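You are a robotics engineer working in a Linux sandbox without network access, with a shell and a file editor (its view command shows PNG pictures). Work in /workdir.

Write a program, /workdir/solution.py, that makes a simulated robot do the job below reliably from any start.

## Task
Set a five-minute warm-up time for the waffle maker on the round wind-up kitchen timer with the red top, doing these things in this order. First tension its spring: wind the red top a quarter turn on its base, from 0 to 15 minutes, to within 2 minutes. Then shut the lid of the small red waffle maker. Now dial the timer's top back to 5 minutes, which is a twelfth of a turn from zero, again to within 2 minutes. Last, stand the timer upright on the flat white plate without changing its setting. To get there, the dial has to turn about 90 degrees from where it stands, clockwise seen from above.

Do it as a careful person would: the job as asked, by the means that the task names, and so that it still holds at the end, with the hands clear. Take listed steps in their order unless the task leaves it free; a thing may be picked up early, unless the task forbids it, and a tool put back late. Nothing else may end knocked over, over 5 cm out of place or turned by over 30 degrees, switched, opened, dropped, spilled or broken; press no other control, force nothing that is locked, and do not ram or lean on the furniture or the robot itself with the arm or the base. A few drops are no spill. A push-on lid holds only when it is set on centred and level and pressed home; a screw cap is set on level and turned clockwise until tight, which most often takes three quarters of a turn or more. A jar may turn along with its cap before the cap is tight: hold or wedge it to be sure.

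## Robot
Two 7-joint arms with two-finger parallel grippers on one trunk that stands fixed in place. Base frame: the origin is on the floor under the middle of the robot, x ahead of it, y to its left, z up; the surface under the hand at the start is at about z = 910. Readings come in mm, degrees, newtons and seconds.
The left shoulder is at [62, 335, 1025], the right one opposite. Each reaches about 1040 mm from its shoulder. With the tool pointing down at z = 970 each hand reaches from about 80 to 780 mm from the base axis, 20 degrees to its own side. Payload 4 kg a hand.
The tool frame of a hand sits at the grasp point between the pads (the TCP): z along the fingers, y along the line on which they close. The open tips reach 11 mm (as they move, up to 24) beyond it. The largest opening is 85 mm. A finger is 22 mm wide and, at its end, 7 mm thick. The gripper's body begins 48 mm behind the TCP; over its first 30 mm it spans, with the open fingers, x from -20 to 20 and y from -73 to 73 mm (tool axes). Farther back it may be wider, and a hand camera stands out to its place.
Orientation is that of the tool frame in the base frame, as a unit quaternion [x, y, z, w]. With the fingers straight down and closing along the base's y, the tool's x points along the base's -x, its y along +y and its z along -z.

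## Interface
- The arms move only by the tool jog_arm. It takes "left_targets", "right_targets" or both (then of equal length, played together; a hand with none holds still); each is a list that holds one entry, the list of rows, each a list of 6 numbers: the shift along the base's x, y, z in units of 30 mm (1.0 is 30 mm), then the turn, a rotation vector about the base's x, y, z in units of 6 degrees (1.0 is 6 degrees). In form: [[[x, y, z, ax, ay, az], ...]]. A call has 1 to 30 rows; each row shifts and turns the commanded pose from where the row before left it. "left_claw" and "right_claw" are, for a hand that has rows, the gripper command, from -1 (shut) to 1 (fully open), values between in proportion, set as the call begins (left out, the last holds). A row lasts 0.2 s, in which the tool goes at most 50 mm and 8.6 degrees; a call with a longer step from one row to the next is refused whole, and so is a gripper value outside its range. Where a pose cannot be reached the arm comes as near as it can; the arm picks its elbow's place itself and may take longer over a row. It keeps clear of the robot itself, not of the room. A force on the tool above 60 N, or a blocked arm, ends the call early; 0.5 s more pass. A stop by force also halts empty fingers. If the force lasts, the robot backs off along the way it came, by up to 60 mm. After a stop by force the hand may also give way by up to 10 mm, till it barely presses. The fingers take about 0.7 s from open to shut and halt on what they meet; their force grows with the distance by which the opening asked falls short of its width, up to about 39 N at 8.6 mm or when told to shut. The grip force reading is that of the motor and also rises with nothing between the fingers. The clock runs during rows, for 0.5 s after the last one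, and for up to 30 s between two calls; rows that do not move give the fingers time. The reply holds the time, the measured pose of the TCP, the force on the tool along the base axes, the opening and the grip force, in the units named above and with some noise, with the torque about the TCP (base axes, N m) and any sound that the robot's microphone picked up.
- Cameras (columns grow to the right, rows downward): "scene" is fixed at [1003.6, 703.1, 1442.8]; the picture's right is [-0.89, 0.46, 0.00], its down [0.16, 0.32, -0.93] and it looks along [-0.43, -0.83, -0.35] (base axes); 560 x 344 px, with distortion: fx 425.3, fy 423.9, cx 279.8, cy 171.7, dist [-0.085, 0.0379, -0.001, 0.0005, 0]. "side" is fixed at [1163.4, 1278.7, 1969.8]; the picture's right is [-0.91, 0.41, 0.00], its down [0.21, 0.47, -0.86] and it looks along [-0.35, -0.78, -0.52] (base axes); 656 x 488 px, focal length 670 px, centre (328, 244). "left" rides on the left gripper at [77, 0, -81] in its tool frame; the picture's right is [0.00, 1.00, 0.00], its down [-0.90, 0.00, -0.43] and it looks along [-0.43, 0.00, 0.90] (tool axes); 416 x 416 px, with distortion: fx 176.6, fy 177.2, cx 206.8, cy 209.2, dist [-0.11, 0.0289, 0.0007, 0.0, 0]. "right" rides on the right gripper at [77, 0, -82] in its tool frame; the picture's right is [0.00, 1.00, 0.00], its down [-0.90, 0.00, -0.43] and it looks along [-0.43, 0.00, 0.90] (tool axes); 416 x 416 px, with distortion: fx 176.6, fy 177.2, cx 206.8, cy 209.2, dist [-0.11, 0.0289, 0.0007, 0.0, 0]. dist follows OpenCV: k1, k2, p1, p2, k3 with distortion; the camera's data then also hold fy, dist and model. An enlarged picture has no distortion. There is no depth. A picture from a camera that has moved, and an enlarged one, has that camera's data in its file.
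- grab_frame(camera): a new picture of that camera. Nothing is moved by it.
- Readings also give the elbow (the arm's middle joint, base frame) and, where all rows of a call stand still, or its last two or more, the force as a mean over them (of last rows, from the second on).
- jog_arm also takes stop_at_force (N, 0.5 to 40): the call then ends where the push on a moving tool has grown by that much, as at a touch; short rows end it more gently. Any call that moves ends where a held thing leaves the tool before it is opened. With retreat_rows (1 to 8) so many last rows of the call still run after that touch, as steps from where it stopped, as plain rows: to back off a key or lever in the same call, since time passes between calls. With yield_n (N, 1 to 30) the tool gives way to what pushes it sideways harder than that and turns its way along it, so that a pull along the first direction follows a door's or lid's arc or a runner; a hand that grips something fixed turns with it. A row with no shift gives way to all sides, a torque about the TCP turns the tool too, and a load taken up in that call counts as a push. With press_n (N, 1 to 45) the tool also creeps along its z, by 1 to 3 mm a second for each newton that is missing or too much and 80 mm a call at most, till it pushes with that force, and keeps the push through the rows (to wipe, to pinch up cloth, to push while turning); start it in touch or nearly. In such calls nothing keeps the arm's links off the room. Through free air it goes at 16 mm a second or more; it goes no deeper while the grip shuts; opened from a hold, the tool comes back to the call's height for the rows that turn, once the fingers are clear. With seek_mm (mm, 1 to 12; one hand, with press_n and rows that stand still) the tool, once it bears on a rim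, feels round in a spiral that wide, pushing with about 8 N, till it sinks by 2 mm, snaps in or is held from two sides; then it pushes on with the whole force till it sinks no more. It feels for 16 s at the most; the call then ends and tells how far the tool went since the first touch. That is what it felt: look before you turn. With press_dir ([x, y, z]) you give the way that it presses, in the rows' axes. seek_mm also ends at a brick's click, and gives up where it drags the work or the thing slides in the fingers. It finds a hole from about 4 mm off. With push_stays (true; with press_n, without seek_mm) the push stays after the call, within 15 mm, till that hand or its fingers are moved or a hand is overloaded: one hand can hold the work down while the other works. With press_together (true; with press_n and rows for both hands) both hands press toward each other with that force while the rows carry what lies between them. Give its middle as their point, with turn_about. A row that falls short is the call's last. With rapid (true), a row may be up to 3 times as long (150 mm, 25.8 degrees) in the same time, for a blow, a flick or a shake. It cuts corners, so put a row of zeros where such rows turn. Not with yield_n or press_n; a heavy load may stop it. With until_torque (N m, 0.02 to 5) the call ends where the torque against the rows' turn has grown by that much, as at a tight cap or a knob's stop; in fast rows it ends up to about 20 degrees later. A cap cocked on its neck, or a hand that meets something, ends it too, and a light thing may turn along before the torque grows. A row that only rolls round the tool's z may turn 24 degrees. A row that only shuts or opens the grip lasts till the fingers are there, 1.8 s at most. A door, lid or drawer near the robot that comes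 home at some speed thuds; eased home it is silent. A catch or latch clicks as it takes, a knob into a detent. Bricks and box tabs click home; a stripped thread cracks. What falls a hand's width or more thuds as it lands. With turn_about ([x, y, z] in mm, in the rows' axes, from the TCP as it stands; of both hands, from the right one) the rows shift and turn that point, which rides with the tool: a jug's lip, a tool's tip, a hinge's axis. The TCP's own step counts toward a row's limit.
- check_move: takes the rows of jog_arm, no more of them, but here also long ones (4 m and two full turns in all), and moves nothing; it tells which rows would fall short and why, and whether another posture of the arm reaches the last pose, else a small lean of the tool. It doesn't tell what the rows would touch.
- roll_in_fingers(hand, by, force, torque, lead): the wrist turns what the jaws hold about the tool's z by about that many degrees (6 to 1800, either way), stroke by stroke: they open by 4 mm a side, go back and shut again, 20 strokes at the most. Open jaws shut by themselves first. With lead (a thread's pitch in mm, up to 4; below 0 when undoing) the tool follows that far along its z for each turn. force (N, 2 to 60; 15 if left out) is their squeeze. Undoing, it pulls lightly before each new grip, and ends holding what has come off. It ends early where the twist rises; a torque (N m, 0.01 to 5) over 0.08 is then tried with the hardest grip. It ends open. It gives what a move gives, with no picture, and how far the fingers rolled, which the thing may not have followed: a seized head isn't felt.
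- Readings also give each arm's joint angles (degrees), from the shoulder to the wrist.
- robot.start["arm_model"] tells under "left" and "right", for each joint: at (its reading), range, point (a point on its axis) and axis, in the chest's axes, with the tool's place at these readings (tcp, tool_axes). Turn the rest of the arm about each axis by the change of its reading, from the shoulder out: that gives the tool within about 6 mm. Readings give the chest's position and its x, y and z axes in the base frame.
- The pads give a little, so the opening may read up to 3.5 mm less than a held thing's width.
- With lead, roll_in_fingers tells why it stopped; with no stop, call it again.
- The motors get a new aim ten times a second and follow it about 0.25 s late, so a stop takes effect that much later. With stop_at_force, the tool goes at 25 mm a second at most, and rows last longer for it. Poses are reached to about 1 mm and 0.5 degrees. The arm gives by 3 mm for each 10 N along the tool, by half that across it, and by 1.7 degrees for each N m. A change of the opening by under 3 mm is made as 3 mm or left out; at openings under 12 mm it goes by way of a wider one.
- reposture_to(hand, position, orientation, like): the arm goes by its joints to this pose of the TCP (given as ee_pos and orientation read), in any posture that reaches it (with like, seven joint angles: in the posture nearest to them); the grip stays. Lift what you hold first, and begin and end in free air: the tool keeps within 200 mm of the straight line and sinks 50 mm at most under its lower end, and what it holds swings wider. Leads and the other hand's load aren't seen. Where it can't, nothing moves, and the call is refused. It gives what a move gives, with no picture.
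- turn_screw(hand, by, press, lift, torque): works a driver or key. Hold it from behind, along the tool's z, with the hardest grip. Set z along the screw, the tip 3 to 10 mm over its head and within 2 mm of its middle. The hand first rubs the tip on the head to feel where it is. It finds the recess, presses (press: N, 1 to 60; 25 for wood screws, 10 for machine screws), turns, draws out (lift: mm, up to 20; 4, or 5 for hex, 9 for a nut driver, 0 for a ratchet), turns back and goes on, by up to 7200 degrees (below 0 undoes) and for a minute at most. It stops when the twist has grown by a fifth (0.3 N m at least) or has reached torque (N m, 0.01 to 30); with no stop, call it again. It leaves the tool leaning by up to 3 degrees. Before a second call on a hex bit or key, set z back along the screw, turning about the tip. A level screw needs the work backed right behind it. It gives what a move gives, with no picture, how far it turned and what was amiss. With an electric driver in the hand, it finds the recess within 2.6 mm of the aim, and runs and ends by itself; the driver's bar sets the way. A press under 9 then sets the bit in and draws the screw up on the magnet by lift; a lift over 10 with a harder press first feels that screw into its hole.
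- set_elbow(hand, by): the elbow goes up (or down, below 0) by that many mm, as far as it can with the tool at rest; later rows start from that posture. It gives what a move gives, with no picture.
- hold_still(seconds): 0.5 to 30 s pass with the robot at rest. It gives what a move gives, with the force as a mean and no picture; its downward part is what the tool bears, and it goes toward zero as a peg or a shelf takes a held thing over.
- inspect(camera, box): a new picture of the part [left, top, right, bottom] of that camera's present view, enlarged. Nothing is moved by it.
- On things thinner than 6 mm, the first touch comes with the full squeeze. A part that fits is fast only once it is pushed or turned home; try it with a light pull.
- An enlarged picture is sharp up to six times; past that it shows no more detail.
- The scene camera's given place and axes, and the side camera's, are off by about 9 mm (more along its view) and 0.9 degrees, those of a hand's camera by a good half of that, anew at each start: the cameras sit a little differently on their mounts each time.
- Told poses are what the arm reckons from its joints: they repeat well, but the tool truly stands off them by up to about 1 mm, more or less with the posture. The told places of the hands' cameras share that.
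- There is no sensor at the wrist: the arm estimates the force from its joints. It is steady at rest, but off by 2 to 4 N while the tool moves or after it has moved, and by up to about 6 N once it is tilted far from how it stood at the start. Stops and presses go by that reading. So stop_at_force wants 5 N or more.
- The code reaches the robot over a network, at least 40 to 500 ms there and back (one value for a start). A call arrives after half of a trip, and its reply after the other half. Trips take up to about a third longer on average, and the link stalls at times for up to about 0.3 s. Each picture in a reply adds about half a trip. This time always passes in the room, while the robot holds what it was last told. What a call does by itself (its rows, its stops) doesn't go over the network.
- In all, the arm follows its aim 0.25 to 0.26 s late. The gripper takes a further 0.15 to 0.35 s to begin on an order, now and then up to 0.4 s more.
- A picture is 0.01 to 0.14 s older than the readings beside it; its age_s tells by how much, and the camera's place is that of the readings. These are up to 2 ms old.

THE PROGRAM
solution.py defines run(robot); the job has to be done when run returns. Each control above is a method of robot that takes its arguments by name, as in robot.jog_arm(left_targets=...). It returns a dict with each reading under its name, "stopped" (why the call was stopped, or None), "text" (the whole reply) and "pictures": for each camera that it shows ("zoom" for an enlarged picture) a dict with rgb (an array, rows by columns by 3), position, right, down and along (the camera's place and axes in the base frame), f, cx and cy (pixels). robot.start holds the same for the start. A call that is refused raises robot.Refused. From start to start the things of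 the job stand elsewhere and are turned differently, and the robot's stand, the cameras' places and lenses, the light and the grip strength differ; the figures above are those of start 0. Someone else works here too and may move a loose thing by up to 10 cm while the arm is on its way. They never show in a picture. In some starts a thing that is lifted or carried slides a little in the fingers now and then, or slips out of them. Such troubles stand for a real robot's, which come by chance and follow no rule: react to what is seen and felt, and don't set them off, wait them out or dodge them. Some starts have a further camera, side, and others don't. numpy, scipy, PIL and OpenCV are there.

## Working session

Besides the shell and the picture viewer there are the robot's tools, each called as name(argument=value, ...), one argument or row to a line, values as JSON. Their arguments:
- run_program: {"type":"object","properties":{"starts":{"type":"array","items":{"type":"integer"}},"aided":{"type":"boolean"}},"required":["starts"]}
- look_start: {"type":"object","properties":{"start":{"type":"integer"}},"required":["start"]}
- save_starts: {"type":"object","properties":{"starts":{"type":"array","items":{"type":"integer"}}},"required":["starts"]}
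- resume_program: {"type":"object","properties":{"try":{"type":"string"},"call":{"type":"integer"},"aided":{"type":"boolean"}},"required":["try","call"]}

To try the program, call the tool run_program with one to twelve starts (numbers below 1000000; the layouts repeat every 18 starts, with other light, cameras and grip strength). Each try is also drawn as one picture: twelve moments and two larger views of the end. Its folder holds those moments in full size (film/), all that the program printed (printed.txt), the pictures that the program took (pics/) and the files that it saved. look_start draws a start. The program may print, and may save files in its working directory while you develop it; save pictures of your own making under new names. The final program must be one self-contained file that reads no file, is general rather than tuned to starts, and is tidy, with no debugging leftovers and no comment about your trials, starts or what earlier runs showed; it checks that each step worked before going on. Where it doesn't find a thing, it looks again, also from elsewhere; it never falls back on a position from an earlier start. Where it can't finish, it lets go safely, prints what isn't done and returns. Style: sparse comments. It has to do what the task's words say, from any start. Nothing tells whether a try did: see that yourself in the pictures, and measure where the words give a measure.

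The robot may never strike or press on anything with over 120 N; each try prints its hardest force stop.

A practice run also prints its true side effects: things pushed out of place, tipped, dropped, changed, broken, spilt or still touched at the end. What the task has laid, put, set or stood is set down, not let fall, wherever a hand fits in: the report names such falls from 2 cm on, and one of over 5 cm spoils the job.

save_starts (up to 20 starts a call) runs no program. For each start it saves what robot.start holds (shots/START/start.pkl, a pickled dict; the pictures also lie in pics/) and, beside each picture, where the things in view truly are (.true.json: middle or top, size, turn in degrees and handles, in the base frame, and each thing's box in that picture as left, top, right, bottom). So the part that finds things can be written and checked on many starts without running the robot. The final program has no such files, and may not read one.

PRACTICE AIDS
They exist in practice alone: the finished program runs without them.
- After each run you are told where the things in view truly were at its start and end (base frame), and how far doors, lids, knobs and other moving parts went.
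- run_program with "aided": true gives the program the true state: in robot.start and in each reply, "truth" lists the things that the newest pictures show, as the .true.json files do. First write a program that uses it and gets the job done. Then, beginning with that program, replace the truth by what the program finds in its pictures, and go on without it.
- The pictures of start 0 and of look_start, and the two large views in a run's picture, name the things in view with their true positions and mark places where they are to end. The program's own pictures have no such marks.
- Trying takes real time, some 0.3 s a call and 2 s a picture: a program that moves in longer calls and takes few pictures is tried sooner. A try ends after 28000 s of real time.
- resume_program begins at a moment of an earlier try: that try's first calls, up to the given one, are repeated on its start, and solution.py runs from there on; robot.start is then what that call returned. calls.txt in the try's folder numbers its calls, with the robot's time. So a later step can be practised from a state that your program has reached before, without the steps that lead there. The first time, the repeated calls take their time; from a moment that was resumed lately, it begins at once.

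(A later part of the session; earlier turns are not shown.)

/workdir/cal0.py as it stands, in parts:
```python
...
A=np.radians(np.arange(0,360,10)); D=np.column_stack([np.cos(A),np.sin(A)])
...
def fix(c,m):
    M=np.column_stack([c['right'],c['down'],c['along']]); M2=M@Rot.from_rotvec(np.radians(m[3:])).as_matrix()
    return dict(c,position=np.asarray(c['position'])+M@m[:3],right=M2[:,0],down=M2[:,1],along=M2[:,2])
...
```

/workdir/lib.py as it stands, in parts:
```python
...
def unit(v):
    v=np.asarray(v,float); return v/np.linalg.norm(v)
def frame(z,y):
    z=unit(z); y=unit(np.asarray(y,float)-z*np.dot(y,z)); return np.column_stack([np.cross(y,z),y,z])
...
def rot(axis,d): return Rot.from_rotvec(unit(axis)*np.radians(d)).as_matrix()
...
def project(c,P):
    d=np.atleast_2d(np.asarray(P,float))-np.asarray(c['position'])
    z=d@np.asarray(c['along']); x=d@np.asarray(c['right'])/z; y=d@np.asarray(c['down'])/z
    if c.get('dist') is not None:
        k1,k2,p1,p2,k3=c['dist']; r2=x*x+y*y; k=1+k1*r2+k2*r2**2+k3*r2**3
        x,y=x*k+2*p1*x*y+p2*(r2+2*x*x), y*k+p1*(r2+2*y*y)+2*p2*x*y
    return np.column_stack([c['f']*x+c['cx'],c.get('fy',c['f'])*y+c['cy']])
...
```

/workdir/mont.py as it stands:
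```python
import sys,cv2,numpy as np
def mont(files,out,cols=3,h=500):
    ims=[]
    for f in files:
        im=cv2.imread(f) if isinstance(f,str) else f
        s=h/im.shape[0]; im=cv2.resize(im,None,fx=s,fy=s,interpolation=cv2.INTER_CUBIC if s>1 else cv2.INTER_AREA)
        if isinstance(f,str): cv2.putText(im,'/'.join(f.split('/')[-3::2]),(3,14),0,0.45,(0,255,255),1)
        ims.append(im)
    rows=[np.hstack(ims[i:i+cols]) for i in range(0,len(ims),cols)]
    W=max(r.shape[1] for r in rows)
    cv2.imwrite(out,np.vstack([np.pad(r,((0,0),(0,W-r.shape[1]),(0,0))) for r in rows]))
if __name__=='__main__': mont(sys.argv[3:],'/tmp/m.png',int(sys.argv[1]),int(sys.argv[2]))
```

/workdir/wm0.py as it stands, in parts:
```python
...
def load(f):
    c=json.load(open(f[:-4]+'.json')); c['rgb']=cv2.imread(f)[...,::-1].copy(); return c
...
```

View /tmp/m.png

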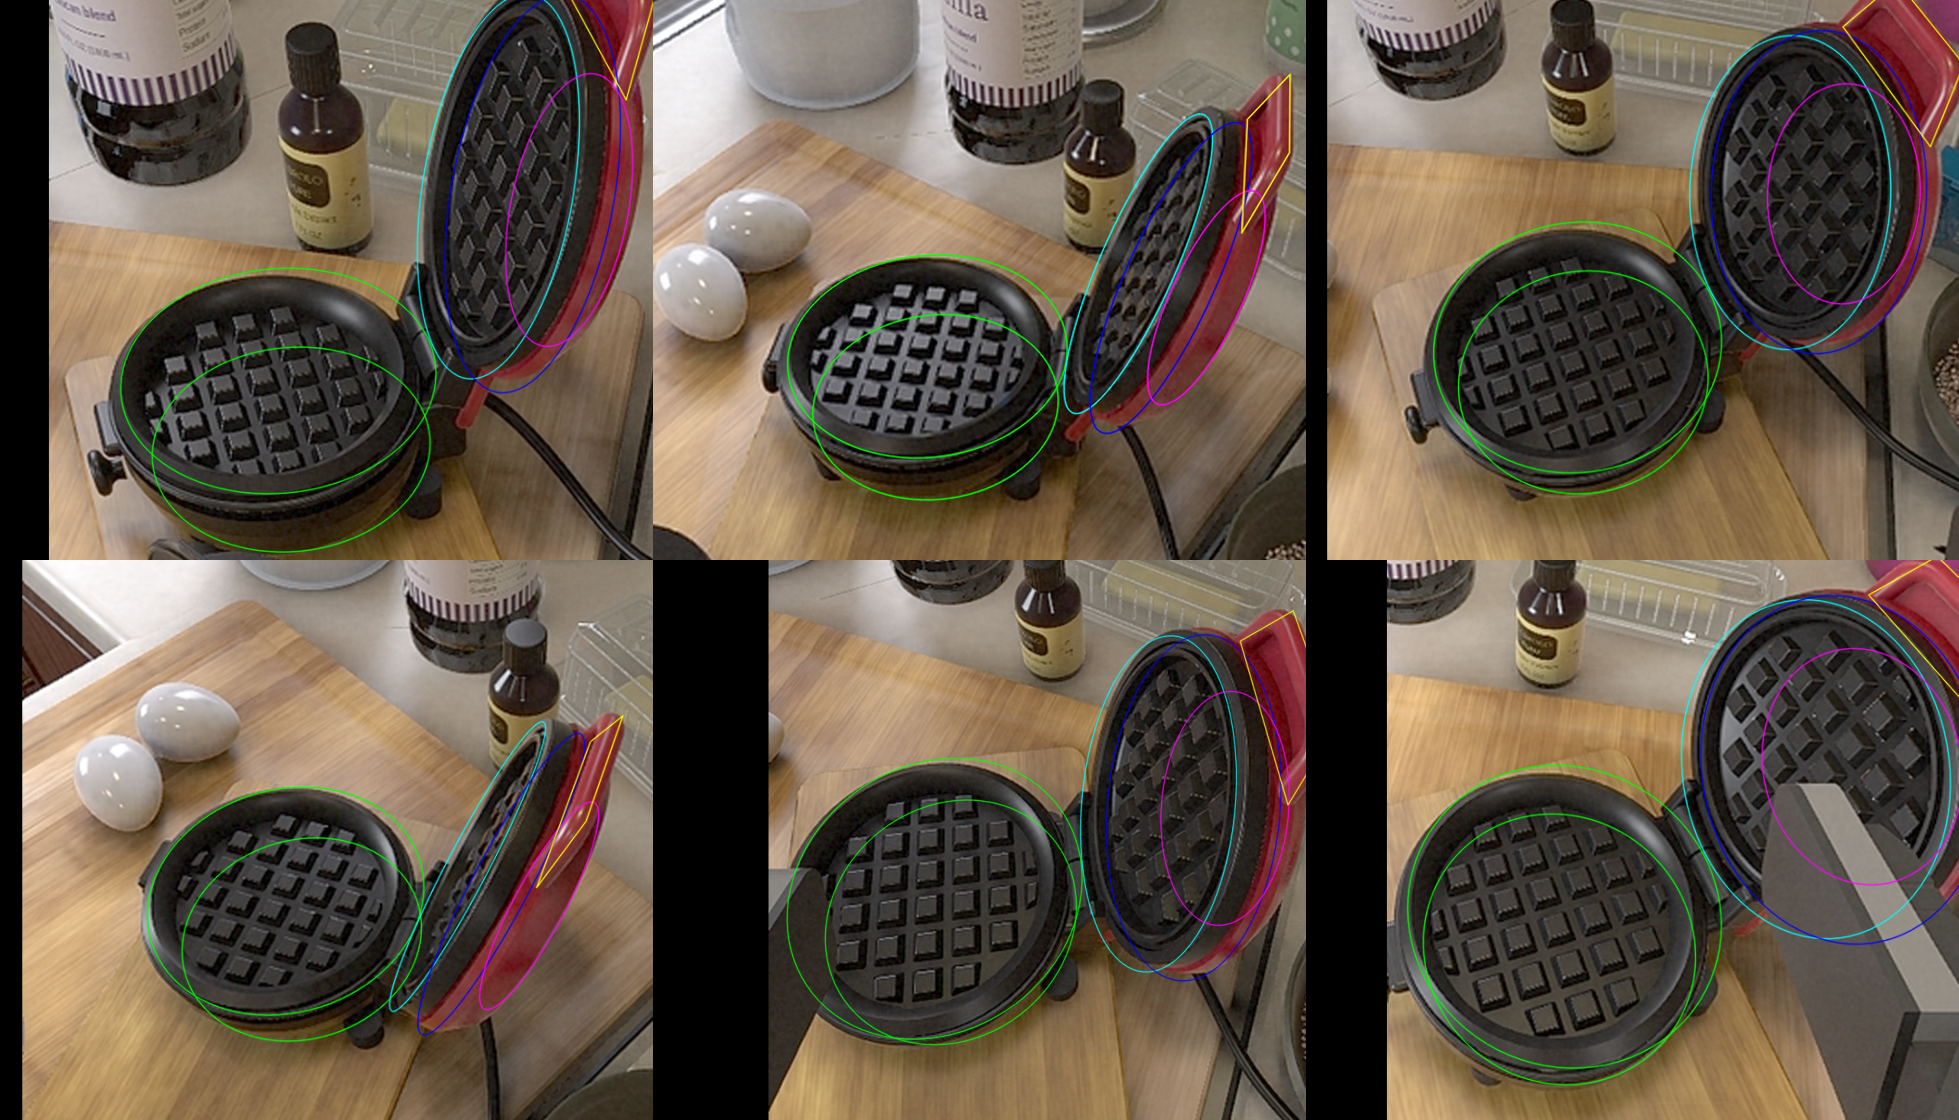

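```bash
cd /workdir; cat > wm1.py <<'E'
from cal0 import *
from mont import mont
import json,time
from scipy.optimize import minimize
mount=pickle.load(open('mount.pkl','rb'))
def ramp(x,a,b): return np.clip((x-a)/(b-a),0,1)
def classes(rgb):
    f=cv2.GaussianBlur(rgb.astype(np.float32),(0,0),0.7); R,G,B=f[...,0],f[...,1],f[...,2]
    ref=np.percentile(R,80)
    red=ramp((R-G)/(R+0.1*ref),0.36,0.50)*ramp((B-G)/(R+5),-0.2,-0.08)*ramp((B-G)/(R+5),0.3,0.18)
    dark=ramp(R/ref,0.55,0.3)*(1-red)
    return red,dark
B=np.radians(np.arange(0,360,12)); C=np.column_stack([np.cos(B),np.sin(B),0*B])
def rev(c,prof): return np.vstack([C*r+[c,0,n] for r,n in prof])
def slab(r0,s0,r1,s1,n0,n1): return np.array([[r,k*s,n] for r,s in((r0,s0),(r1,s1)) for k in(-1,1) for n in(n0,n1)],float)
X0=dict(c=63,pr0=57,pn0=0,pr1=60,pn1=12,sr=62,sn1=20,sr2=45,sn2=33,ts0=32,tr=146,ts1=21,tn0=12,tn1=20,lr=-22,ls=22,br0=59,br1=62,bn1=-10,br2=56,bn2=-35)
def parts(p):
    base=[(rev(p['c'],[(p['br0'],0),(p['br1'],p['bn1']),(p['br2'],p['bn2'])]),1),(slab(-6,20,8,20,-30,5),1)]
    lid=[(rev(p['c'],[(p['pr0'],p['pn0']),(p['pr1'],p['pn0']+3),(p['pr1'],p['pn1'])]),1),
         (slab(114,p['ts0'],p['tr'],p['ts1'],p['tn0'],p['tn1']),2),(slab(p['lr'],p['ls'],10,26,13,19),2),
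         (rev(p['c'],[(p['sr'],p['pn1']),(p['sr'],p['sn1']),(p['sr2'],p['sn2'])]),2),(rev(p['c'],[(38,p['sn2']+.5)]),0)]
    return base,lid
def axes(yaw,th):
    y,t=np.radians([yaw,th]); a=np.array([np.cos(y),np.sin(y),0]); k=np.array([0,0,1.]); e=np.cross(k,a)
    return np.array([e*np.cos(t)+k*np.sin(t),a,-e*np.sin(t)+k*np.cos(t)])
def render(c,x,P):
    base,lid=P; A0=axes(x[3],0); A=axes(x[3],x[4]); eye=c['position']-x[:3]
    L=[(x[:3]+q@A,l) for q,l in lid]
    if eye@A[2]<12: L=L[::-1]
    Bs=[(x[:3]+q@A0,l) for q,l in base]
    order=Bs+L if eye@axes(x[3],x[4]/2)[2]>0 else L+Bs
    im=np.zeros(c['rgb'].shape[:2],np.uint8)
    for q,l in order:
        cv2.fillConvexPoly(im,cv2.convexHull(np.round(project(c,q)*16).astype(np.int32)),l,8,4)
    return im
def prep(c):
    r,d=classes(c['rgb']); return dict(c,red=2*r-1,dark=2*d-1)
def score(c,x,P):
    im=render(c,x,P); px=(np.linalg.norm(c['position']-x[:3])/c['f'])**2
    return (2*c['red'][im==2].sum()+c['dark'][im==1].sum())*px/1000
def show(c,x,P):
    im=(255*(c['rgb'][...,::-1]/255.)**0.7).astype(np.uint8); l=render(c,x,P)
    im[cv2.morphologyEx(l,cv2.MORPH_GRADIENT,np.ones((2,2)))>0]=(0,255,0)
    m=np.dstack([(c['dark']+1)*127,0*l,(c['red']+1)*127]).astype(np.uint8); m[cv2.morphologyEx(l,cv2.MORPH_GRADIENT,np.ones((2,2)))>0]=(0,255,0)
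    return im,m
if __name__=='__main__':
    V={s:[prep(fix(l['zoom'],mount[s])) for l in pickle.load(open(f'runs/005_start{s}/log.pkl','rb')) if l['tag']=='waffle'] for s in(0,5)}
    T={0:np.array([932,-48,985,27,114.]),5:np.array([882,-98,985,27,114.])}
    p=dict(X0); f=lambda p:sum(score(c,T[s],parts(p)) for s in V for c in V[s])
    best=f(p); print(best)
    for step in (2,1,1,1,.5):
        for k in p:
            for d in (step,-step):
                while abs(p[k]+d-X0[k])<8:
                    q=dict(p); q[k]+=d; v=f(q)
                    if v>best: best,p=v,q
                    else: break
    print(best,p); P=parts(p)
    for s in V:
      for sub in ([0,1,2,3,4],[0,2],[1,2],[2,3],[3,4],[0],[4]):
        t=time.time(); x0=T[s]+[8,-8,5,6,-4]
        r=minimize(lambda x:-sum(score(V[s][i],x,P) for i in sub),x0,method='Nelder-Mead',options=dict(initial_simplex=np.vstack([x0,x0+np.eye(5)*8]),xatol=.2,fatol=.01))
        print(s,sub,np.round(r.x-T[s],1),r.nfev,round(time.time()-t,2))
    ims=[show(c,T[s],P) for s in V for c in V[s][::2]]
    mont([a for a,b in ims[:4]]+[b for a,b in ims[:4]],'/tmp/m.png',4,480)
E
python3 wm1.py
```

```text
234.22260942955538
253.08155488248255 {'c': 66, 'pr0': 63.5, 'pn0': 4, 'pr1': 58, 'pn1': 10.5, 'sr': 62, 'sn1': 18, 'sr2': 50.5, 'sn2': 29.5, 'ts0': 35, 'tr': 146, 'ts1': 23, 'tn0': 11.5, 'tn1': 17.5, 'lr': -14.5, 'ls': 15.5, 'br0': 58.5, 'br1': 63, 'bn1': -6, 'br2': 61, 'bn2': -42.5}
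0 [0, 1, 2, 3, 4] [ 0.2  0.2 -0.5 -0.5 -0.4] 188 0.33
0 [0, 2] [ 1.5 -0.7 -1.8 -0.3 -0.8] 176 0.12
0 [1, 2] [-0.1 -0.2 -0.3 -0.7 -0.6] 198 0.14
0 [2, 3] [ 0.3 -0.6 -0.8 -0.6 -0.9] 181 0.13
0 [3, 4] [-0.1  0.1 -0.1 -0.4 -0.2] 140 0.1
0 [0] [12.3  2.  -8.6  1.4  0. ] 103 0.04
0 [4] [  8.3   4.9 -16.8   2.5   4.8] 133 0.05
5 [0, 1, 2, 3, 4] [ 1.  -1.3 -0.4 -0.2 -0.3] 166 0.3
5 [0, 2] [ 4.1 -3.1 -2.9 -0.1 -1.1] 151 0.11
5 [1, 2] [ 1.1 -1.4 -0.5 -0.4 -0.4] 186 0.13
5 [2, 3] [ 0.7 -0.7 -0.5 -0.3 -0.2] 185 0.13
5 [3, 4] [ 0.6 -0.5  0.6 -0.  -0. ] 125 0.09
5 [0] [ 18.8  -2.3 -13.9   2.6  -0.1] 115 0.04
5 [4] [  5.7   3.3 -23.1   5.5  19.1] 182 0.07
```

View /tmp/m.png

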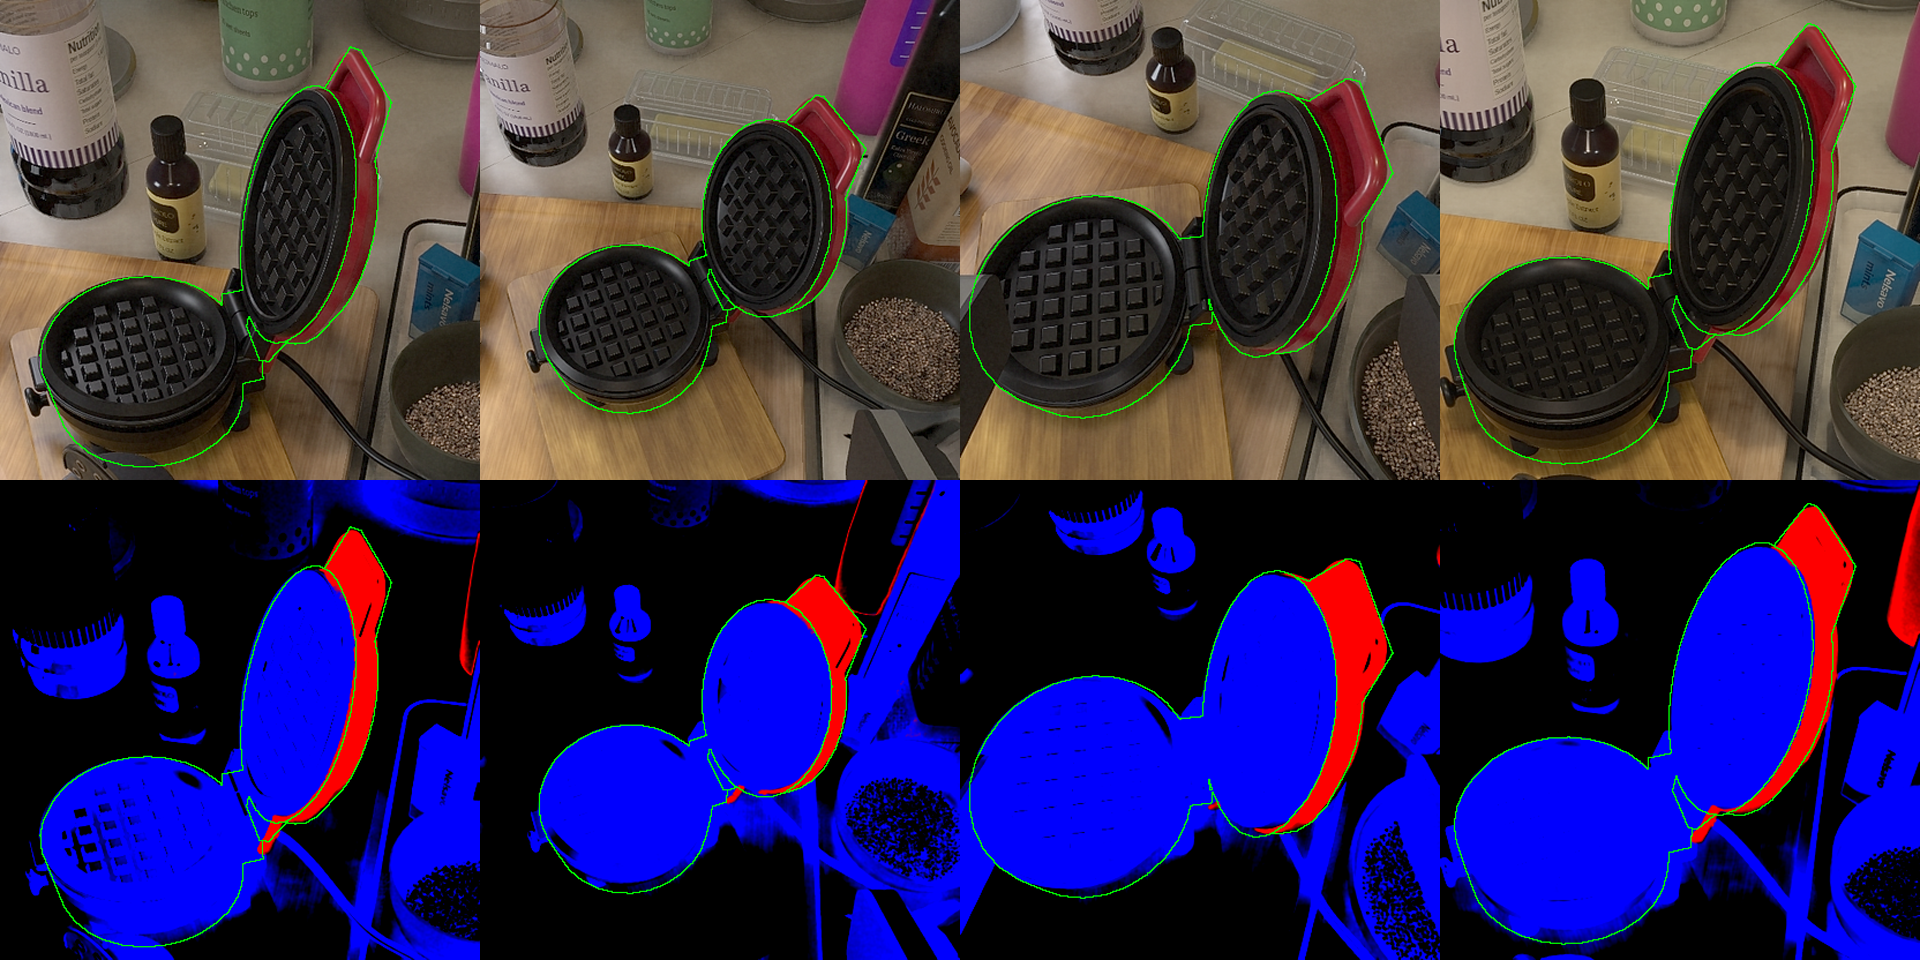

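```bash
cd /workdir; cat > col.py <<'E'
from lib import *
import itertools
def tool(az,dn,roll=0):
    z=np.array([np.cos(np.radians(az))*np.cos(np.radians(dn)),np.sin(np.radians(az))*np.cos(np.radians(dn)),-np.sin(np.radians(dn))])
    y=np.array([np.sin(np.radians(az)),-np.cos(np.radians(az)),0])
    return rot(z,roll)@frame(z,y)
def tip(w): return 11-43+np.sqrt(57**2-(w/2-5)**2)
def box(x,y,z,d=5):
    g=[np.linspace(a,b,max(2,int(abs(b-a)/d)+1)) for a,b in(x,y,z)]
    P=np.array(np.meshgrid(*g,indexing='ij')).reshape(3,-1).T
    on=sum((P[:,i]==g[i][0])|(P[:,i]==g[i][-1]) for i in range(3))
    return P[on>0]
def link(x,p,q,t):
    p,q=np.array(p,float),np.array(q,float); u=unit(q-p); v=np.array([-u[1],u[0]])
    b=box((-x,x),(-t/2,t/2),(-3,np.linalg.norm(q-p)+3))
    return np.column_stack([b[:,0],p+b[:,2:]*u+b[:,1:2]*v])
def cyl(r,z0,z1):
    a=np.radians(np.arange(0,360,12)); return np.array([[r*np.cos(t),r*np.sin(t),z] for t in a for z in np.arange(z0,z1+1,10)])
BODY=np.vstack([box((-19,19),(-42,42),(-92,-60),8),cyl(42,-148,-88),box((-56,-35),(-18,18),(-125,-80),8),box((62,100),(-15,15),(-115,-76),8),box((38,76),(-48,48),(-175,-137),8),cyl(39,-260,-150),cyl(52,-350,-260)])
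_c={}
def finger(w):
    w=round(w)
    if w not in _c:
        t=tip(w); h=w/2
        pad=np.vstack([box((-11,11),(h,h+7),(t-37,t),2),box((-8,8),(h+7,h+12),(t-37,t-5),4)])
        rest=np.vstack([box((-14,14),(h,h+33),(t-53,t-40)),link(19.5,(12,-75),(h+8,t-45),12),link(14,(h+27,t-48),(62,-88),12)])
        _c[w]=pad,rest
    return _c[w]
M=np.array([1,-1,1])
def sd_cyl(P,c,r,z0,z1):
    a=np.hypot(P[:,0]-c[0],P[:,1]-c[1])-r; b=np.maximum(P[:,2]-z1,z0-P[:,2])
    return np.where((a>0)&(b>0),np.hypot(a,b),np.maximum(a,b))
OBS=dict(beaker=[((735,96),50,1118),((740,140),12,1118)],shaker=[((720,-36),31,1059),((720,-35),24,1080),((720,-35),14,1093)],mills=[((829,-243),25,1125),((814,-293),25,1125)],
 oil=[((1023,-241),40,1125),((1023,-241),20,1185),((1087,-207),38,1130),((1087,-207),18,1192)],low=[((920,-207),62,968),((1018,-174),30,980),((894,154),28,970),((947,166),28,970),((884,5),200,936)],
 base=[((902,11),63,985),((872,69),12,980),((868,76),10,967)])
pv=np.array([932,-48,985.])
def axes(th,yaw=27):
    y,t=np.radians([yaw,th]); a=np.array([np.cos(y),np.sin(y),0]); k=np.array([0,0,1.]); e=np.cross(k,a)
    return np.array([e*np.cos(t)+k*np.sin(t),a,-e*np.sin(t)+k*np.cos(t)])
def sd_lid(P,th):
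    Q=(P-pv)@axes(th).T
    disc=np.minimum(sd_cyl(Q,(66,0),62,2,21),np.maximum(sd_cyl(Q,(66,0),62,2,33),(np.hypot(Q[:,0]-66,Q[:,1])-62+(Q[:,2]-20)*1.2)/1.56))
    d=np.array([Q[:,0]-147,(np.abs(Q[:,1])-35+(Q[:,0]-114)*.375)/1.07,110-Q[:,0],11-Q[:,2],Q[:,2]-19])
    tab=np.linalg.norm(np.maximum(d,0),axis=0)+np.minimum(d.max(0),0)
    return disc,tab
def room(P): return {n:min(sd_cyl(P,c,r,0,z).min() for c,r,z in o) for n,o in OBS.items()}
def reach(p,R,sh=(62,-335)):
    w=p-310*R[:,2]; return max(np.linalg.norm(w-[sh[0],sh[1]+d,1025]+[e,0,0]) for d,e in((0,0),(-50,0),(50,-50)))
def cloud(p,R,w):
    pad,rest=finger(w); return p+np.vstack([pad,rest,pad*M,rest*M,BODY])@R.T
if __name__=='__main__':
  out=[]
  for cam in (0,180):
   for az,dn,roll,w in itertools.product(range(15,70,5),range(30,60,5),(-30,-45,-60,-75,-90),(25,40,55,70)):
    R=tool(az,dn,roll+cam); sg=-1 if cam==0 else 1
    p=pv+np.array([140,-12,3])@axes(0)-R@[0,sg*w/2,tip(w)]
    rc=reach(p,R)
    if rc>722: continue
    r=room(cloud(p,R,w)); pad,rest=finger(w)
    up=min(d.min() for d in sd_lid(p+(np.vstack([pad,rest])*[1,-sg,1])@R.T,0)); lo=sd_lid(p+(np.vstack([pad,rest])*[1,sg,1])@R.T,0)[0].min()
    if up>4: out.append((min(r['beaker'],r['shaker']),cam,az,dn,roll,w,round(rc),round(up),round(lo),{k:round(v) for k,v in r.items()}))
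  out.sort(key=lambda o:-o[0])
  for cam in(0,180):
    for o in [o for o in out if o[1]==cam][:14]: print(o[1:])
E
time python3 col.py
```

```text
(0, 55, 30, -45, 70, 712, 6, -2, {'beaker': 8, 'shaker': 7, 'mills': 63, 'oil': 200, 'low': 41, 'base': 1})
(0, 50, 35, -45, 70, 718, 4, 3, {'beaker': 7, 'shaker': 19, 'mills': 91, 'oil': 211, 'low': 42, 'base': 2})
(0, 50, 30, -45, 70, 698, 6, 3, {'beaker': 4, 'shaker': 6, 'mills': 83, 'oil': 210, 'low': 41, 'base': 1})
(0, 45, 35, -45, 70, 706, 4, 4, {'beaker': 2, 'shaker': 10, 'mills': 108, 'oil': 220, 'low': 42, 'base': 2})
(0, 45, 30, -45, 70, 686, 6, 4, {'beaker': 0, 'shaker': 0, 'mills': 103, 'oil': 218, 'low': 41, 'base': 2})
(0, 40, 35, -45, 70, 697, 4, 5, {'beaker': -5, 'shaker': 2, 'mills': 126, 'oil': 224, 'low': 42, 'base': 3})
(0, 40, 30, -45, 70, 676, 6, 6, {'beaker': -2, 'shaker': -7, 'mills': 122, 'oil': 223, 'low': 41, 'base': 2})
(0, 60, 30, -60, 55, 719, 13, -8, {'beaker': -10, 'shaker': -3, 'mills': 53, 'oil': 198, 'low': 41, 'base': 0})
(0, 60, 30, -60, 40, 711, 5, -8, {'beaker': -11, 'shaker': -7, 'mills': 54, 'oil': 200, 'low': 41, 'base': 0})
(0, 35, 35, -45, 70, 690, 4, 6, {'beaker': -11, 'shaker': -3, 'mills': 145, 'oil': 228, 'low': 42, 'base': 3})
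(0, 55, 30, -60, 70, 711, 21, -4, {'beaker': -12, 'shaker': -1, 'mills': 72, 'oil': 204, 'low': 41, 'base': 0})
(0, 40, 35, -60, 70, 699, 15, 3, {'beaker': -13, 'shaker': 3, 'mills': 135, 'oil': 230, 'low': 43, 'base': 2})
(0, 35, 30, -45, 70, 669, 6, 7, {'beaker': -13, 'shaker': -12, 'mills': 143, 'oil': 228, 'low': 41, 'base': 3})
(0, 45, 35, -60, 70, 708, 15, 3, {'beaker': -13, 'shaker': 9, 'mills': 117, 'oil': 223, 'low': 43, 'base': 2})
(180, 60, 30, -60, 55, 719, 13, -8, {'beaker': 30, 'shaker': 21, 'mills': 53, 'oil': 158, 'low': 41, 'base': 0})
(180, 55, 30, -45, 70, 712, 6, -2, {'beaker': 31, 'shaker': 20, 'mills': 63, 'oil': 162, 'low': 41, 'base': 1})
(180, 50, 35, -45, 70, 718, 4, 3, {'beaker': 27, 'shaker': 19, 'mills': 91, 'oil': 175, 'low': 42, 'base': 2})
(180, 50, 35, -60, 70, 718, 18, 0, {'beaker': 20, 'shaker': 18, 'mills': 100, 'oil': 177, 'low': 43, 'base': 1})
(180, 55, 30, -60, 70, 711, 21, -4, {'beaker': 26, 'shaker': 17, 'mills': 72, 'oil': 168, 'low': 41, 'base': 0})
(180, 60, 30, -75, 55, 716, 25, -10, {'beaker': 26, 'shaker': 16, 'mills': 60, 'oil': 167, 'low': 41, 'base': -1})
(180, 55, 35, -75, 55, 720, 24, -6, {'beaker': 16, 'shaker': 16, 'mills': 91, 'oil': 175, 'low': 44, 'base': 0})
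(180, 60, 30, -90, 70, 718, 45, -11, {'beaker': 15, 'shaker': 15, 'mills': 70, 'oil': 176, 'low': 43, 'base': -5})
(180, 60, 30, -60, 40, 711, 5, -8, {'beaker': 29, 'shaker': 15, 'mills': 54, 'oil': 161, 'low': 41, 'base': 0})
(180, 55, 30, -75, 70, 709, 35, -7, {'beaker': 17, 'shaker': 12, 'mills': 81, 'oil': 173, 'low': 41, 'base': 0})
(180, 60, 30, -75, 40, 709, 14, -10, {'beaker': 27, 'shaker': 11, 'mills': 59, 'oil': 167, 'low': 41, 'base': -1})
(180, 45, 40, -60, 55, 722, 6, 3, {'beaker': 11, 'shaker': 16, 'mills': 122, 'oil': 190, 'low': 43, 'base': 2})
(180, 50, 35, -60, 55, 710, 9, 0, {'beaker': 16, 'shaker': 11, 'mills': 101, 'oil': 180, 'low': 43, 'base': 1})
(180, 60, 30, -90, 55, 712, 32, -10, {'beaker': 17, 'shaker': 10, 'mills': 67, 'oil': 174, 'low': 43, 'base': -5})
real	0m2.403s
user	0m2.580s
sys	0m0.016s
```

```bash
cd /workdir; cat > opt.py <<'E'
from col import *
import sys
from scipy.optimize import minimize
def tabdepth(P,th):
    Q=(P-pv)@axes(th).T
    d=np.minimum(147-Q[:,0],-(np.abs(Q[:,1])-35+(Q[:,0]-114)*.375)/1.07)
    return d,Q[:,2]
def margins(th,x,cam,w,sh=None):
    az,dn,roll=x[:3]; R=tool(az,dn,roll+cam); sg=-1 if cam==0 else 1
    p=pv+np.array(x[3:6])@axes(th); pad,rest=finger(w)
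    lo=p+(pad*[1,sg,1])@R.T; up=p+(pad*[1,-sg,1])@R.T
    oth=p+np.vstack([rest,rest*M,BODY])@R.T
    r=room(np.vstack([lo[::5],up[::5],oth])); m={}
    m['room']=min(r['beaker'],r['shaker'],r['mills'],r['oil'],r['low'])/3.5
    m['base']=min(r['base'],min(sd_cyl(lo,c,rr,0,z).min() for c,rr,z in OBS['base']))+1
    dl,tl=sd_lid(lo,th); du,tu=sd_lid(up,th)
    m['oth']=min(d.min() for d in sd_lid(oth,th))-3
    m['disc']=min(dl.min(),du.min())+3
    m['gap']=min(tl.min()+4,tu.min()+(0 if th<40 else 2))
    d,n=tabdepth(lo,th); m['eng']=d.max()-2.5
    m['near']=12-tl.min() if th>40 else 10-tl.min()
    if th>40: m['engu']=tabdepth(up,th)[0].max()-2.5; m['nearu']=14-tu.min()
    m['reach']=(724-reach(p,R))+6 if sh is None else 724-np.linalg.norm(p-310*R[:,2]-sh)+6
    return m
def opt(th,x0,cam,w,sh=None,reg=0.002):
    x0=np.array(x0,float)
    def f(x):
        v=np.array(list(margins(th,x,cam,w,sh).values())); return np.log(np.exp(-v).sum())+reg*np.sum((x-x0)[:3]**2)
    best=None
    for k in range(2):
        s=x0 if best is None else best.x
        best=minimize(f,s,method='Nelder-Mead',options=dict(initial_simplex=np.vstack([s,s+np.eye(6)*6]),xatol=.3,fatol=.02,maxfev=500))
    print(cam,th,w,np.round(best.x).astype(int),{k:round(float(v),1) for k,v in margins(th,best.x,cam,w,sh).items()},flush=True); return best.x
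if __name__=='__main__':
  cam=int(sys.argv[1])
  opt(114,[20,20,20,141,-12,15],cam,30)
  opt(75,[25,25,-15,141,-12,15],cam,30)
  opt(40,[30,30,-45,141,-12,15],cam,30)
  opt(40,[30,30,-45,141,-12,28],cam,55)
  opt(20,[35,35,-55,141,-12,28],cam,55)
  for w in(40,55,70,85):
    opt(0,[45,38,-60,135,-12,15+w/4],cam,w,reg=0.0005)
  opt(0,[40,45,-60,135,-12,30],cam,55,sh=[112,-335,1025],reg=0.0005)
E
(python3 opt.py 0 > o0.txt & python3 opt.py 180 > o180.txt; wait); cat o0.txt o180.txt
```

```text
0 114 30 [ 14  23  25 151 -16  13] {'room': 10.0, 'base': 136.8, 'oth': 10.6, 'disc': 9.7, 'gap': 7.8, 'eng': 10.3, 'near': 8.2, 'engu': 10.5, 'nearu': 8.2, 'reach': 54.1}
0 75 30 [ 39  30 -17 154 -13  19] {'room': 23.1, 'base': 128.1, 'oth': 10.7, 'disc': 9.5, 'gap': 7.9, 'eng': 10.9, 'near': 8.1, 'engu': 10.5, 'nearu': 8.1, 'reach': 13.1}
0 40 30 [ 36  29 -46 148 -22  24] {'room': 8.1, 'base': 82.2, 'oth': 15.9, 'disc': 9.4, 'gap': 7.0, 'eng': 10.8, 'near': 7.0, 'reach': 53.7}
0 40 55 [ 35  30 -46 146 -12  32] {'room': 9.4, 'base': 81.5, 'oth': 15.0, 'disc': 10.0, 'gap': 7.0, 'eng': 11.0, 'near': 7.0, 'reach': 37.0}
0 20 55 [ 45  35 -47 133 -14  32] {'room': 7.2, 'base': 37.6, 'oth': 10.6, 'disc': 9.4, 'gap': 6.9, 'eng': 9.1, 'near': 7.1, 'reach': 22.5}
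0 0 40 [ 56  32 -35 125  -6  55] {'room': 7.2, 'base': 26.7, 'oth': 12.1, 'disc': 13.7, 'gap': 7.0, 'eng': 11.5, 'near': 7.0, 'reach': 9.7}
0 0 55 [ 48  37 -41 116 -13  43] {'room': 4.2, 'base': 10.1, 'oth': 6.5, 'disc': 6.2, 'gap': 0.6, 'eng': 8.6, 'near': 13.4, 'reach': 20.1}
0 0 70 [ 48  36 -42 113  -9  44] {'room': 4.8, 'base': 9.2, 'oth': 6.8, 'disc': 6.6, 'gap': 0.6, 'eng': 6.1, 'near': 13.4, 'reach': 17.5}
0 0 85 [ 52  32 -38 119   2  30] {'room': 4.6, 'base': 8.3, 'oth': 4.9, 'disc': 9.6, 'gap': 5.6, 'eng': 4.6, 'near': 8.4, 'reach': 17.2}
0 0 55 [ 56  50 -44 133  -5  32] {'room': 3.6, 'base': 9.4, 'oth': 6.3, 'disc': 4.3, 'gap': 3.5, 'eng': 4.5, 'near': 10.5, 'reach': 7.1}
180 114 30 [ 15  24  25 152 -15  13] {'room': 10.1, 'base': 106.1, 'oth': 10.4, 'disc': 9.8, 'gap': 7.7, 'eng': 10.3, 'near': 8.3, 'engu': 10.8, 'nearu': 8.3, 'reach': 49.3}
180 75 30 [ 39  29 -17 154 -12  19] {'room': 13.6, 'base': 128.1, 'oth': 9.8, 'disc': 9.4, 'gap': 7.9, 'eng': 10.9, 'near': 8.1, 'engu': 10.7, 'nearu': 8.1, 'reach': 13.4}
180 40 30 [ 36  32 -48 150 -23  24] {'room': 8.4, 'base': 82.7, 'oth': 17.5, 'disc': 9.7, 'gap': 7.0, 'eng': 10.4, 'near': 7.0, 'reach': 40.7}
180 40 55 [ 35  30 -46 146 -13  33] {'room': 9.4, 'base': 82.3, 'oth': 16.4, 'disc': 10.0, 'gap': 7.0, 'eng': 10.8, 'near': 7.0, 'reach': 37.6}
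180 20 55 [ 46  36 -49 134 -13  32] {'room': 7.5, 'base': 37.7, 'oth': 9.8, 'disc': 9.2, 'gap': 7.0, 'eng': 9.5, 'near': 7.0, 'reach': 14.4}
180 0 40 [ 55  39 -51 134 -19  32] {'room': 3.4, 'base': 9.7, 'oth': 5.9, 'disc': 5.8, 'gap': 4.6, 'eng': 4.9, 'near': 9.4, 'reach': 5.5}
180 0 55 [ 52  39 -51 131 -12  32] {'room': 4.3, 'base': 7.6, 'oth': 6.5, 'disc': 7.4, 'gap': 5.4, 'eng': 5.6, 'near': 8.6, 'reach': 6.3}
180 0 70 [ 49  38 -52 129  -5  33] {'room': 4.9, 'base': 6.9, 'oth': 6.6, 'disc': 12.6, 'gap': 6.4, 'eng': 5.9, 'near': 7.6, 'reach': 7.2}
180 0 85 [ 49  36 -54 129   3  37] {'room': 5.4, 'base': 7.5, 'oth': 6.4, 'disc': 14.5, 'gap': 6.2, 'eng': 5.8, 'near': 7.8, 'reach': 7.3}
180 0 55 [ 54  40 -49 132 -11  31] {'room': 5.0, 'base': 7.9, 'oth': 5.9, 'disc': 7.1, 'gap': 5.7, 'eng': 5.2, 'near': 8.3, 'reach': 55.9}
```

```bash
cd /workdir; cat > opt2.py <<'E'
from opt import *
import opt as O
old=O.margins
def margins2(th,x,cam,w,sh=None):
    m=old(th,x,cam,w,sh)
    R=tool(x[0],x[1],x[2]+cam); sg=-1 if cam==0 else 1
    p=pv+np.array(x[3:6])@axes(th); lo=p+(finger(w)[0]*[1,sg,1])@R.T
    d,n=tabdepth(lo,th); ins=d>-0.5
    top=n[ins].max() if ins.any() else 40
    m['gap']=min(m['gap'],8-abs(top-11)*2); m['near']=8
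    m['room']*=3.5/4.5
    return m
O.margins=margins2
cam=int(sys.argv[1])
for th in (0,5,10):
  for w in(55,70,85):
    O.opt(th,[48,36,-45,128,-5,28+w/10],cam,w,reg=0.0005)
E
(python3 opt2.py 0 > o0.txt & python3 opt2.py 180 > o180.txt; wait); cat o0.txt o180.txt
cat > optl.py <<'E'
from col import *
for az in (-70,-60,-50,-40):
  for dn in (20,30,40):
    R=tool(az,dn,90); w=0
    p=pv+np.array([135,0,2])@axes(0)-R@[0,0,tip(w)]
    r=room(cloud(p,R,w)); print(az,dn,round(reach(p,R,(62,335))),{k:round(v) for k,v in r.items() if k in('beaker','low','base')})
E
python3 optl.py
```

```text
0 0 55 [ 56  36 -37 128 -12  34] {'room': 1.9, 'base': 11.3, 'oth': 8.1, 'disc': 2.8, 'gap': 3.8, 'eng': 2.9, 'near': 8.0, 'reach': 6.4}
0 0 70 [ 56  31 -36 123  -5  33] {'room': 3.3, 'base': 9.5, 'oth': 5.2, 'disc': 5.1, 'gap': 3.8, 'eng': 3.8, 'near': 8.0, 'reach': 12.8}
0 0 85 [ 54  33 -38 121   3  33] {'room': 4.0, 'base': 9.2, 'oth': 5.1, 'disc': 12.2, 'gap': 4.7, 'eng': 4.2, 'near': 8.0, 'reach': 7.4}
0 5 55 [ 60  31 -35 128 -13  34] {'room': 4.0, 'base': 19.6, 'oth': 6.3, 'disc': 4.8, 'gap': 4.3, 'eng': 3.8, 'near': 8.0, 'reach': 8.1}
0 5 70 [ 55  33 -37 124  -5  34] {'room': 4.7, 'base': 16.9, 'oth': 7.8, 'disc': 6.7, 'gap': 4.5, 'eng': 5.0, 'near': 8.0, 'reach': 9.0}
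0 5 85 [ 51  31 -39 117  -1  33] {'room': 4.9, 'base': 11.7, 'oth': 5.9, 'disc': 11.5, 'gap': 4.9, 'eng': 4.9, 'near': 8.0, 'reach': 19.4}
0 10 55 [ 56  34 -39 131 -12  34] {'room': 4.5, 'base': 25.5, 'oth': 9.0, 'disc': 7.0, 'gap': 4.8, 'eng': 5.3, 'near': 8.0, 'reach': 8.3}
0 10 70 [ 50  36 -41 125  -5  33] {'room': 5.1, 'base': 20.1, 'oth': 8.8, 'disc': 9.0, 'gap': 5.3, 'eng': 6.6, 'near': 8.0, 'reach': 7.8}
0 10 85 [ 50  34 -44 124   2  37] {'room': 5.2, 'base': 20.7, 'oth': 7.5, 'disc': 11.4, 'gap': 5.2, 'eng': 6.5, 'near': 8.0, 'reach': 7.2}
180 0 55 [ 52  38 -49 133 -10  32] {'room': 3.5, 'base': 6.9, 'oth': 6.2, 'disc': 8.8, 'gap': 4.4, 'eng': 4.8, 'near': 8.0, 'reach': 6.3}
180 0 70 [ 52  36 -48 128  -5  35] {'room': 4.3, 'base': 8.4, 'oth': 6.3, 'disc': 13.2, 'gap': 5.2, 'eng': 5.2, 'near': 8.0, 'reach': 6.6}
180 0 85 [ 50  35 -52 126   3  37] {'room': 4.5, 'base': 7.5, 'oth': 5.9, 'disc': 13.4, 'gap': 5.3, 'eng': 6.0, 'near': 8.0, 'reach': 7.2}
180 5 55 [ 55  36 -47 132 -12  34] {'room': 4.5, 'base': 16.7, 'oth': 6.7, 'disc': 10.8, 'gap': 5.2, 'eng': 5.6, 'near': 8.0, 'reach': 6.7}
180 5 70 [ 52  35 -47 129  -3  33] {'room': 4.8, 'base': 13.2, 'oth': 5.9, 'disc': 13.3, 'gap': 5.3, 'eng': 6.8, 'near': 8.0, 'reach': 9.1}
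180 5 85 [ 49  34 -50 126   2  38] {'room': 4.9, 'base': 12.8, 'oth': 6.1, 'disc': 11.6, 'gap': 5.3, 'eng': 6.9, 'near': 8.0, 'reach': 10.7}
180 10 55 [ 54  35 -46 133 -12  33] {'room': 5.3, 'base': 22.1, 'oth': 7.3, 'disc': 10.2, 'gap': 5.4, 'eng': 7.1, 'near': 8.0, 'reach': 8.1}
180 10 70 [ 51  35 -48 130  -5  35] {'room': 5.5, 'base': 20.3, 'oth': 6.7, 'disc': 11.8, 'gap': 5.4, 'eng': 7.9, 'near': 8.0, 'reach': 7.7}
180 10 85 [ 50  32 -50 129   2  40] {'room': 5.4, 'base': 21.4, 'oth': 7.0, 'disc': 11.7, 'gap': 5.3, 'eng': 7.4, 'near': 8.0, 'reach': 12.9}
-70 20 710 {'beaker': -21, 'low': 8, 'base': 0}
-70 30 724 {'beaker': -28, 'low': 14, 'base': 1}
-70 40 743 {'beaker': -31, 'low': 21, 'base': 2}
-60 20 659 {'beaker': -44, 'low': 19, 'base': 0}
-60 30 677 {'beaker': -44, 'low': 21, 'base': 1}
-60 40 704 {'beaker': -44, 'low': 26, 'base': 2}
-50 20 612 {'beaker': -47, 'low': 25, 'base': 0}
-50 30 637 {'beaker': -48, 'low': 30, 'base': 1}
-50 40 671 {'beaker': -46, 'low': 33, 'base': 2}
-40 20 576 {'beaker': -47, 'low': 25, 'base': 0}
-40 30 606 {'beaker': -47, 'low': 39, 'base': 1}
-40 40 645 {'beaker': -47, 'low': 42, 'base': 2}
```

```bash
cd /workdir; cat > dial0.py <<'E'
from cal0 import *
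mount=pickle.load(open('mount.pkl','rb'))
def unwrap(c,xy,az,zs):
    a=np.radians(az); P=np.stack(np.broadcast_arrays(xy[0]+31*np.cos(a)[None],xy[1]+31*np.sin(a)[None],zs[:,None]),-1)
    uv=project(c,P.reshape(-1,3)).reshape(len(zs),len(az),2).astype(np.float32)
    return cv2.remap(c['rgb'],uv[...,0],uv[...,1],cv2.INTER_LINEAR)
if __name__=='__main__':
  out=[]
  for s,xy in((0,(343.43,-144.32)),(5,(390.25,-252.82))):
    for l in [l for l in pickle.load(open(f'runs/005_start{s}/log.pkl','rb')) if l['tag']=='timer'][1:5]:
        c=fix(l['zoom'],mount[s]); d=c['position'][:2]-xy; a0=np.degrees(np.arctan2(d[1],d[0]))
        out.append(unwrap(c,xy,a0+np.arange(-65,65,1/6),np.arange(962,928,-0.1)))
  im=np.vstack([np.hstack(out[i:i+2]) for i in range(0,8,2)])
  for k in range(4):
    for z in range(930,962,5):
        y=int(k*340+(962-z)*10); cv2.line(im,(0,y),(30,y),(0,255,0)); cv2.putText(im,str(z),(32,y+4),0,.4,(0,255,0))
  cv2.imwrite('/tmp/m.png',im[...,::-1])
E
python3 dial0.py
```

```text
(no output)
```

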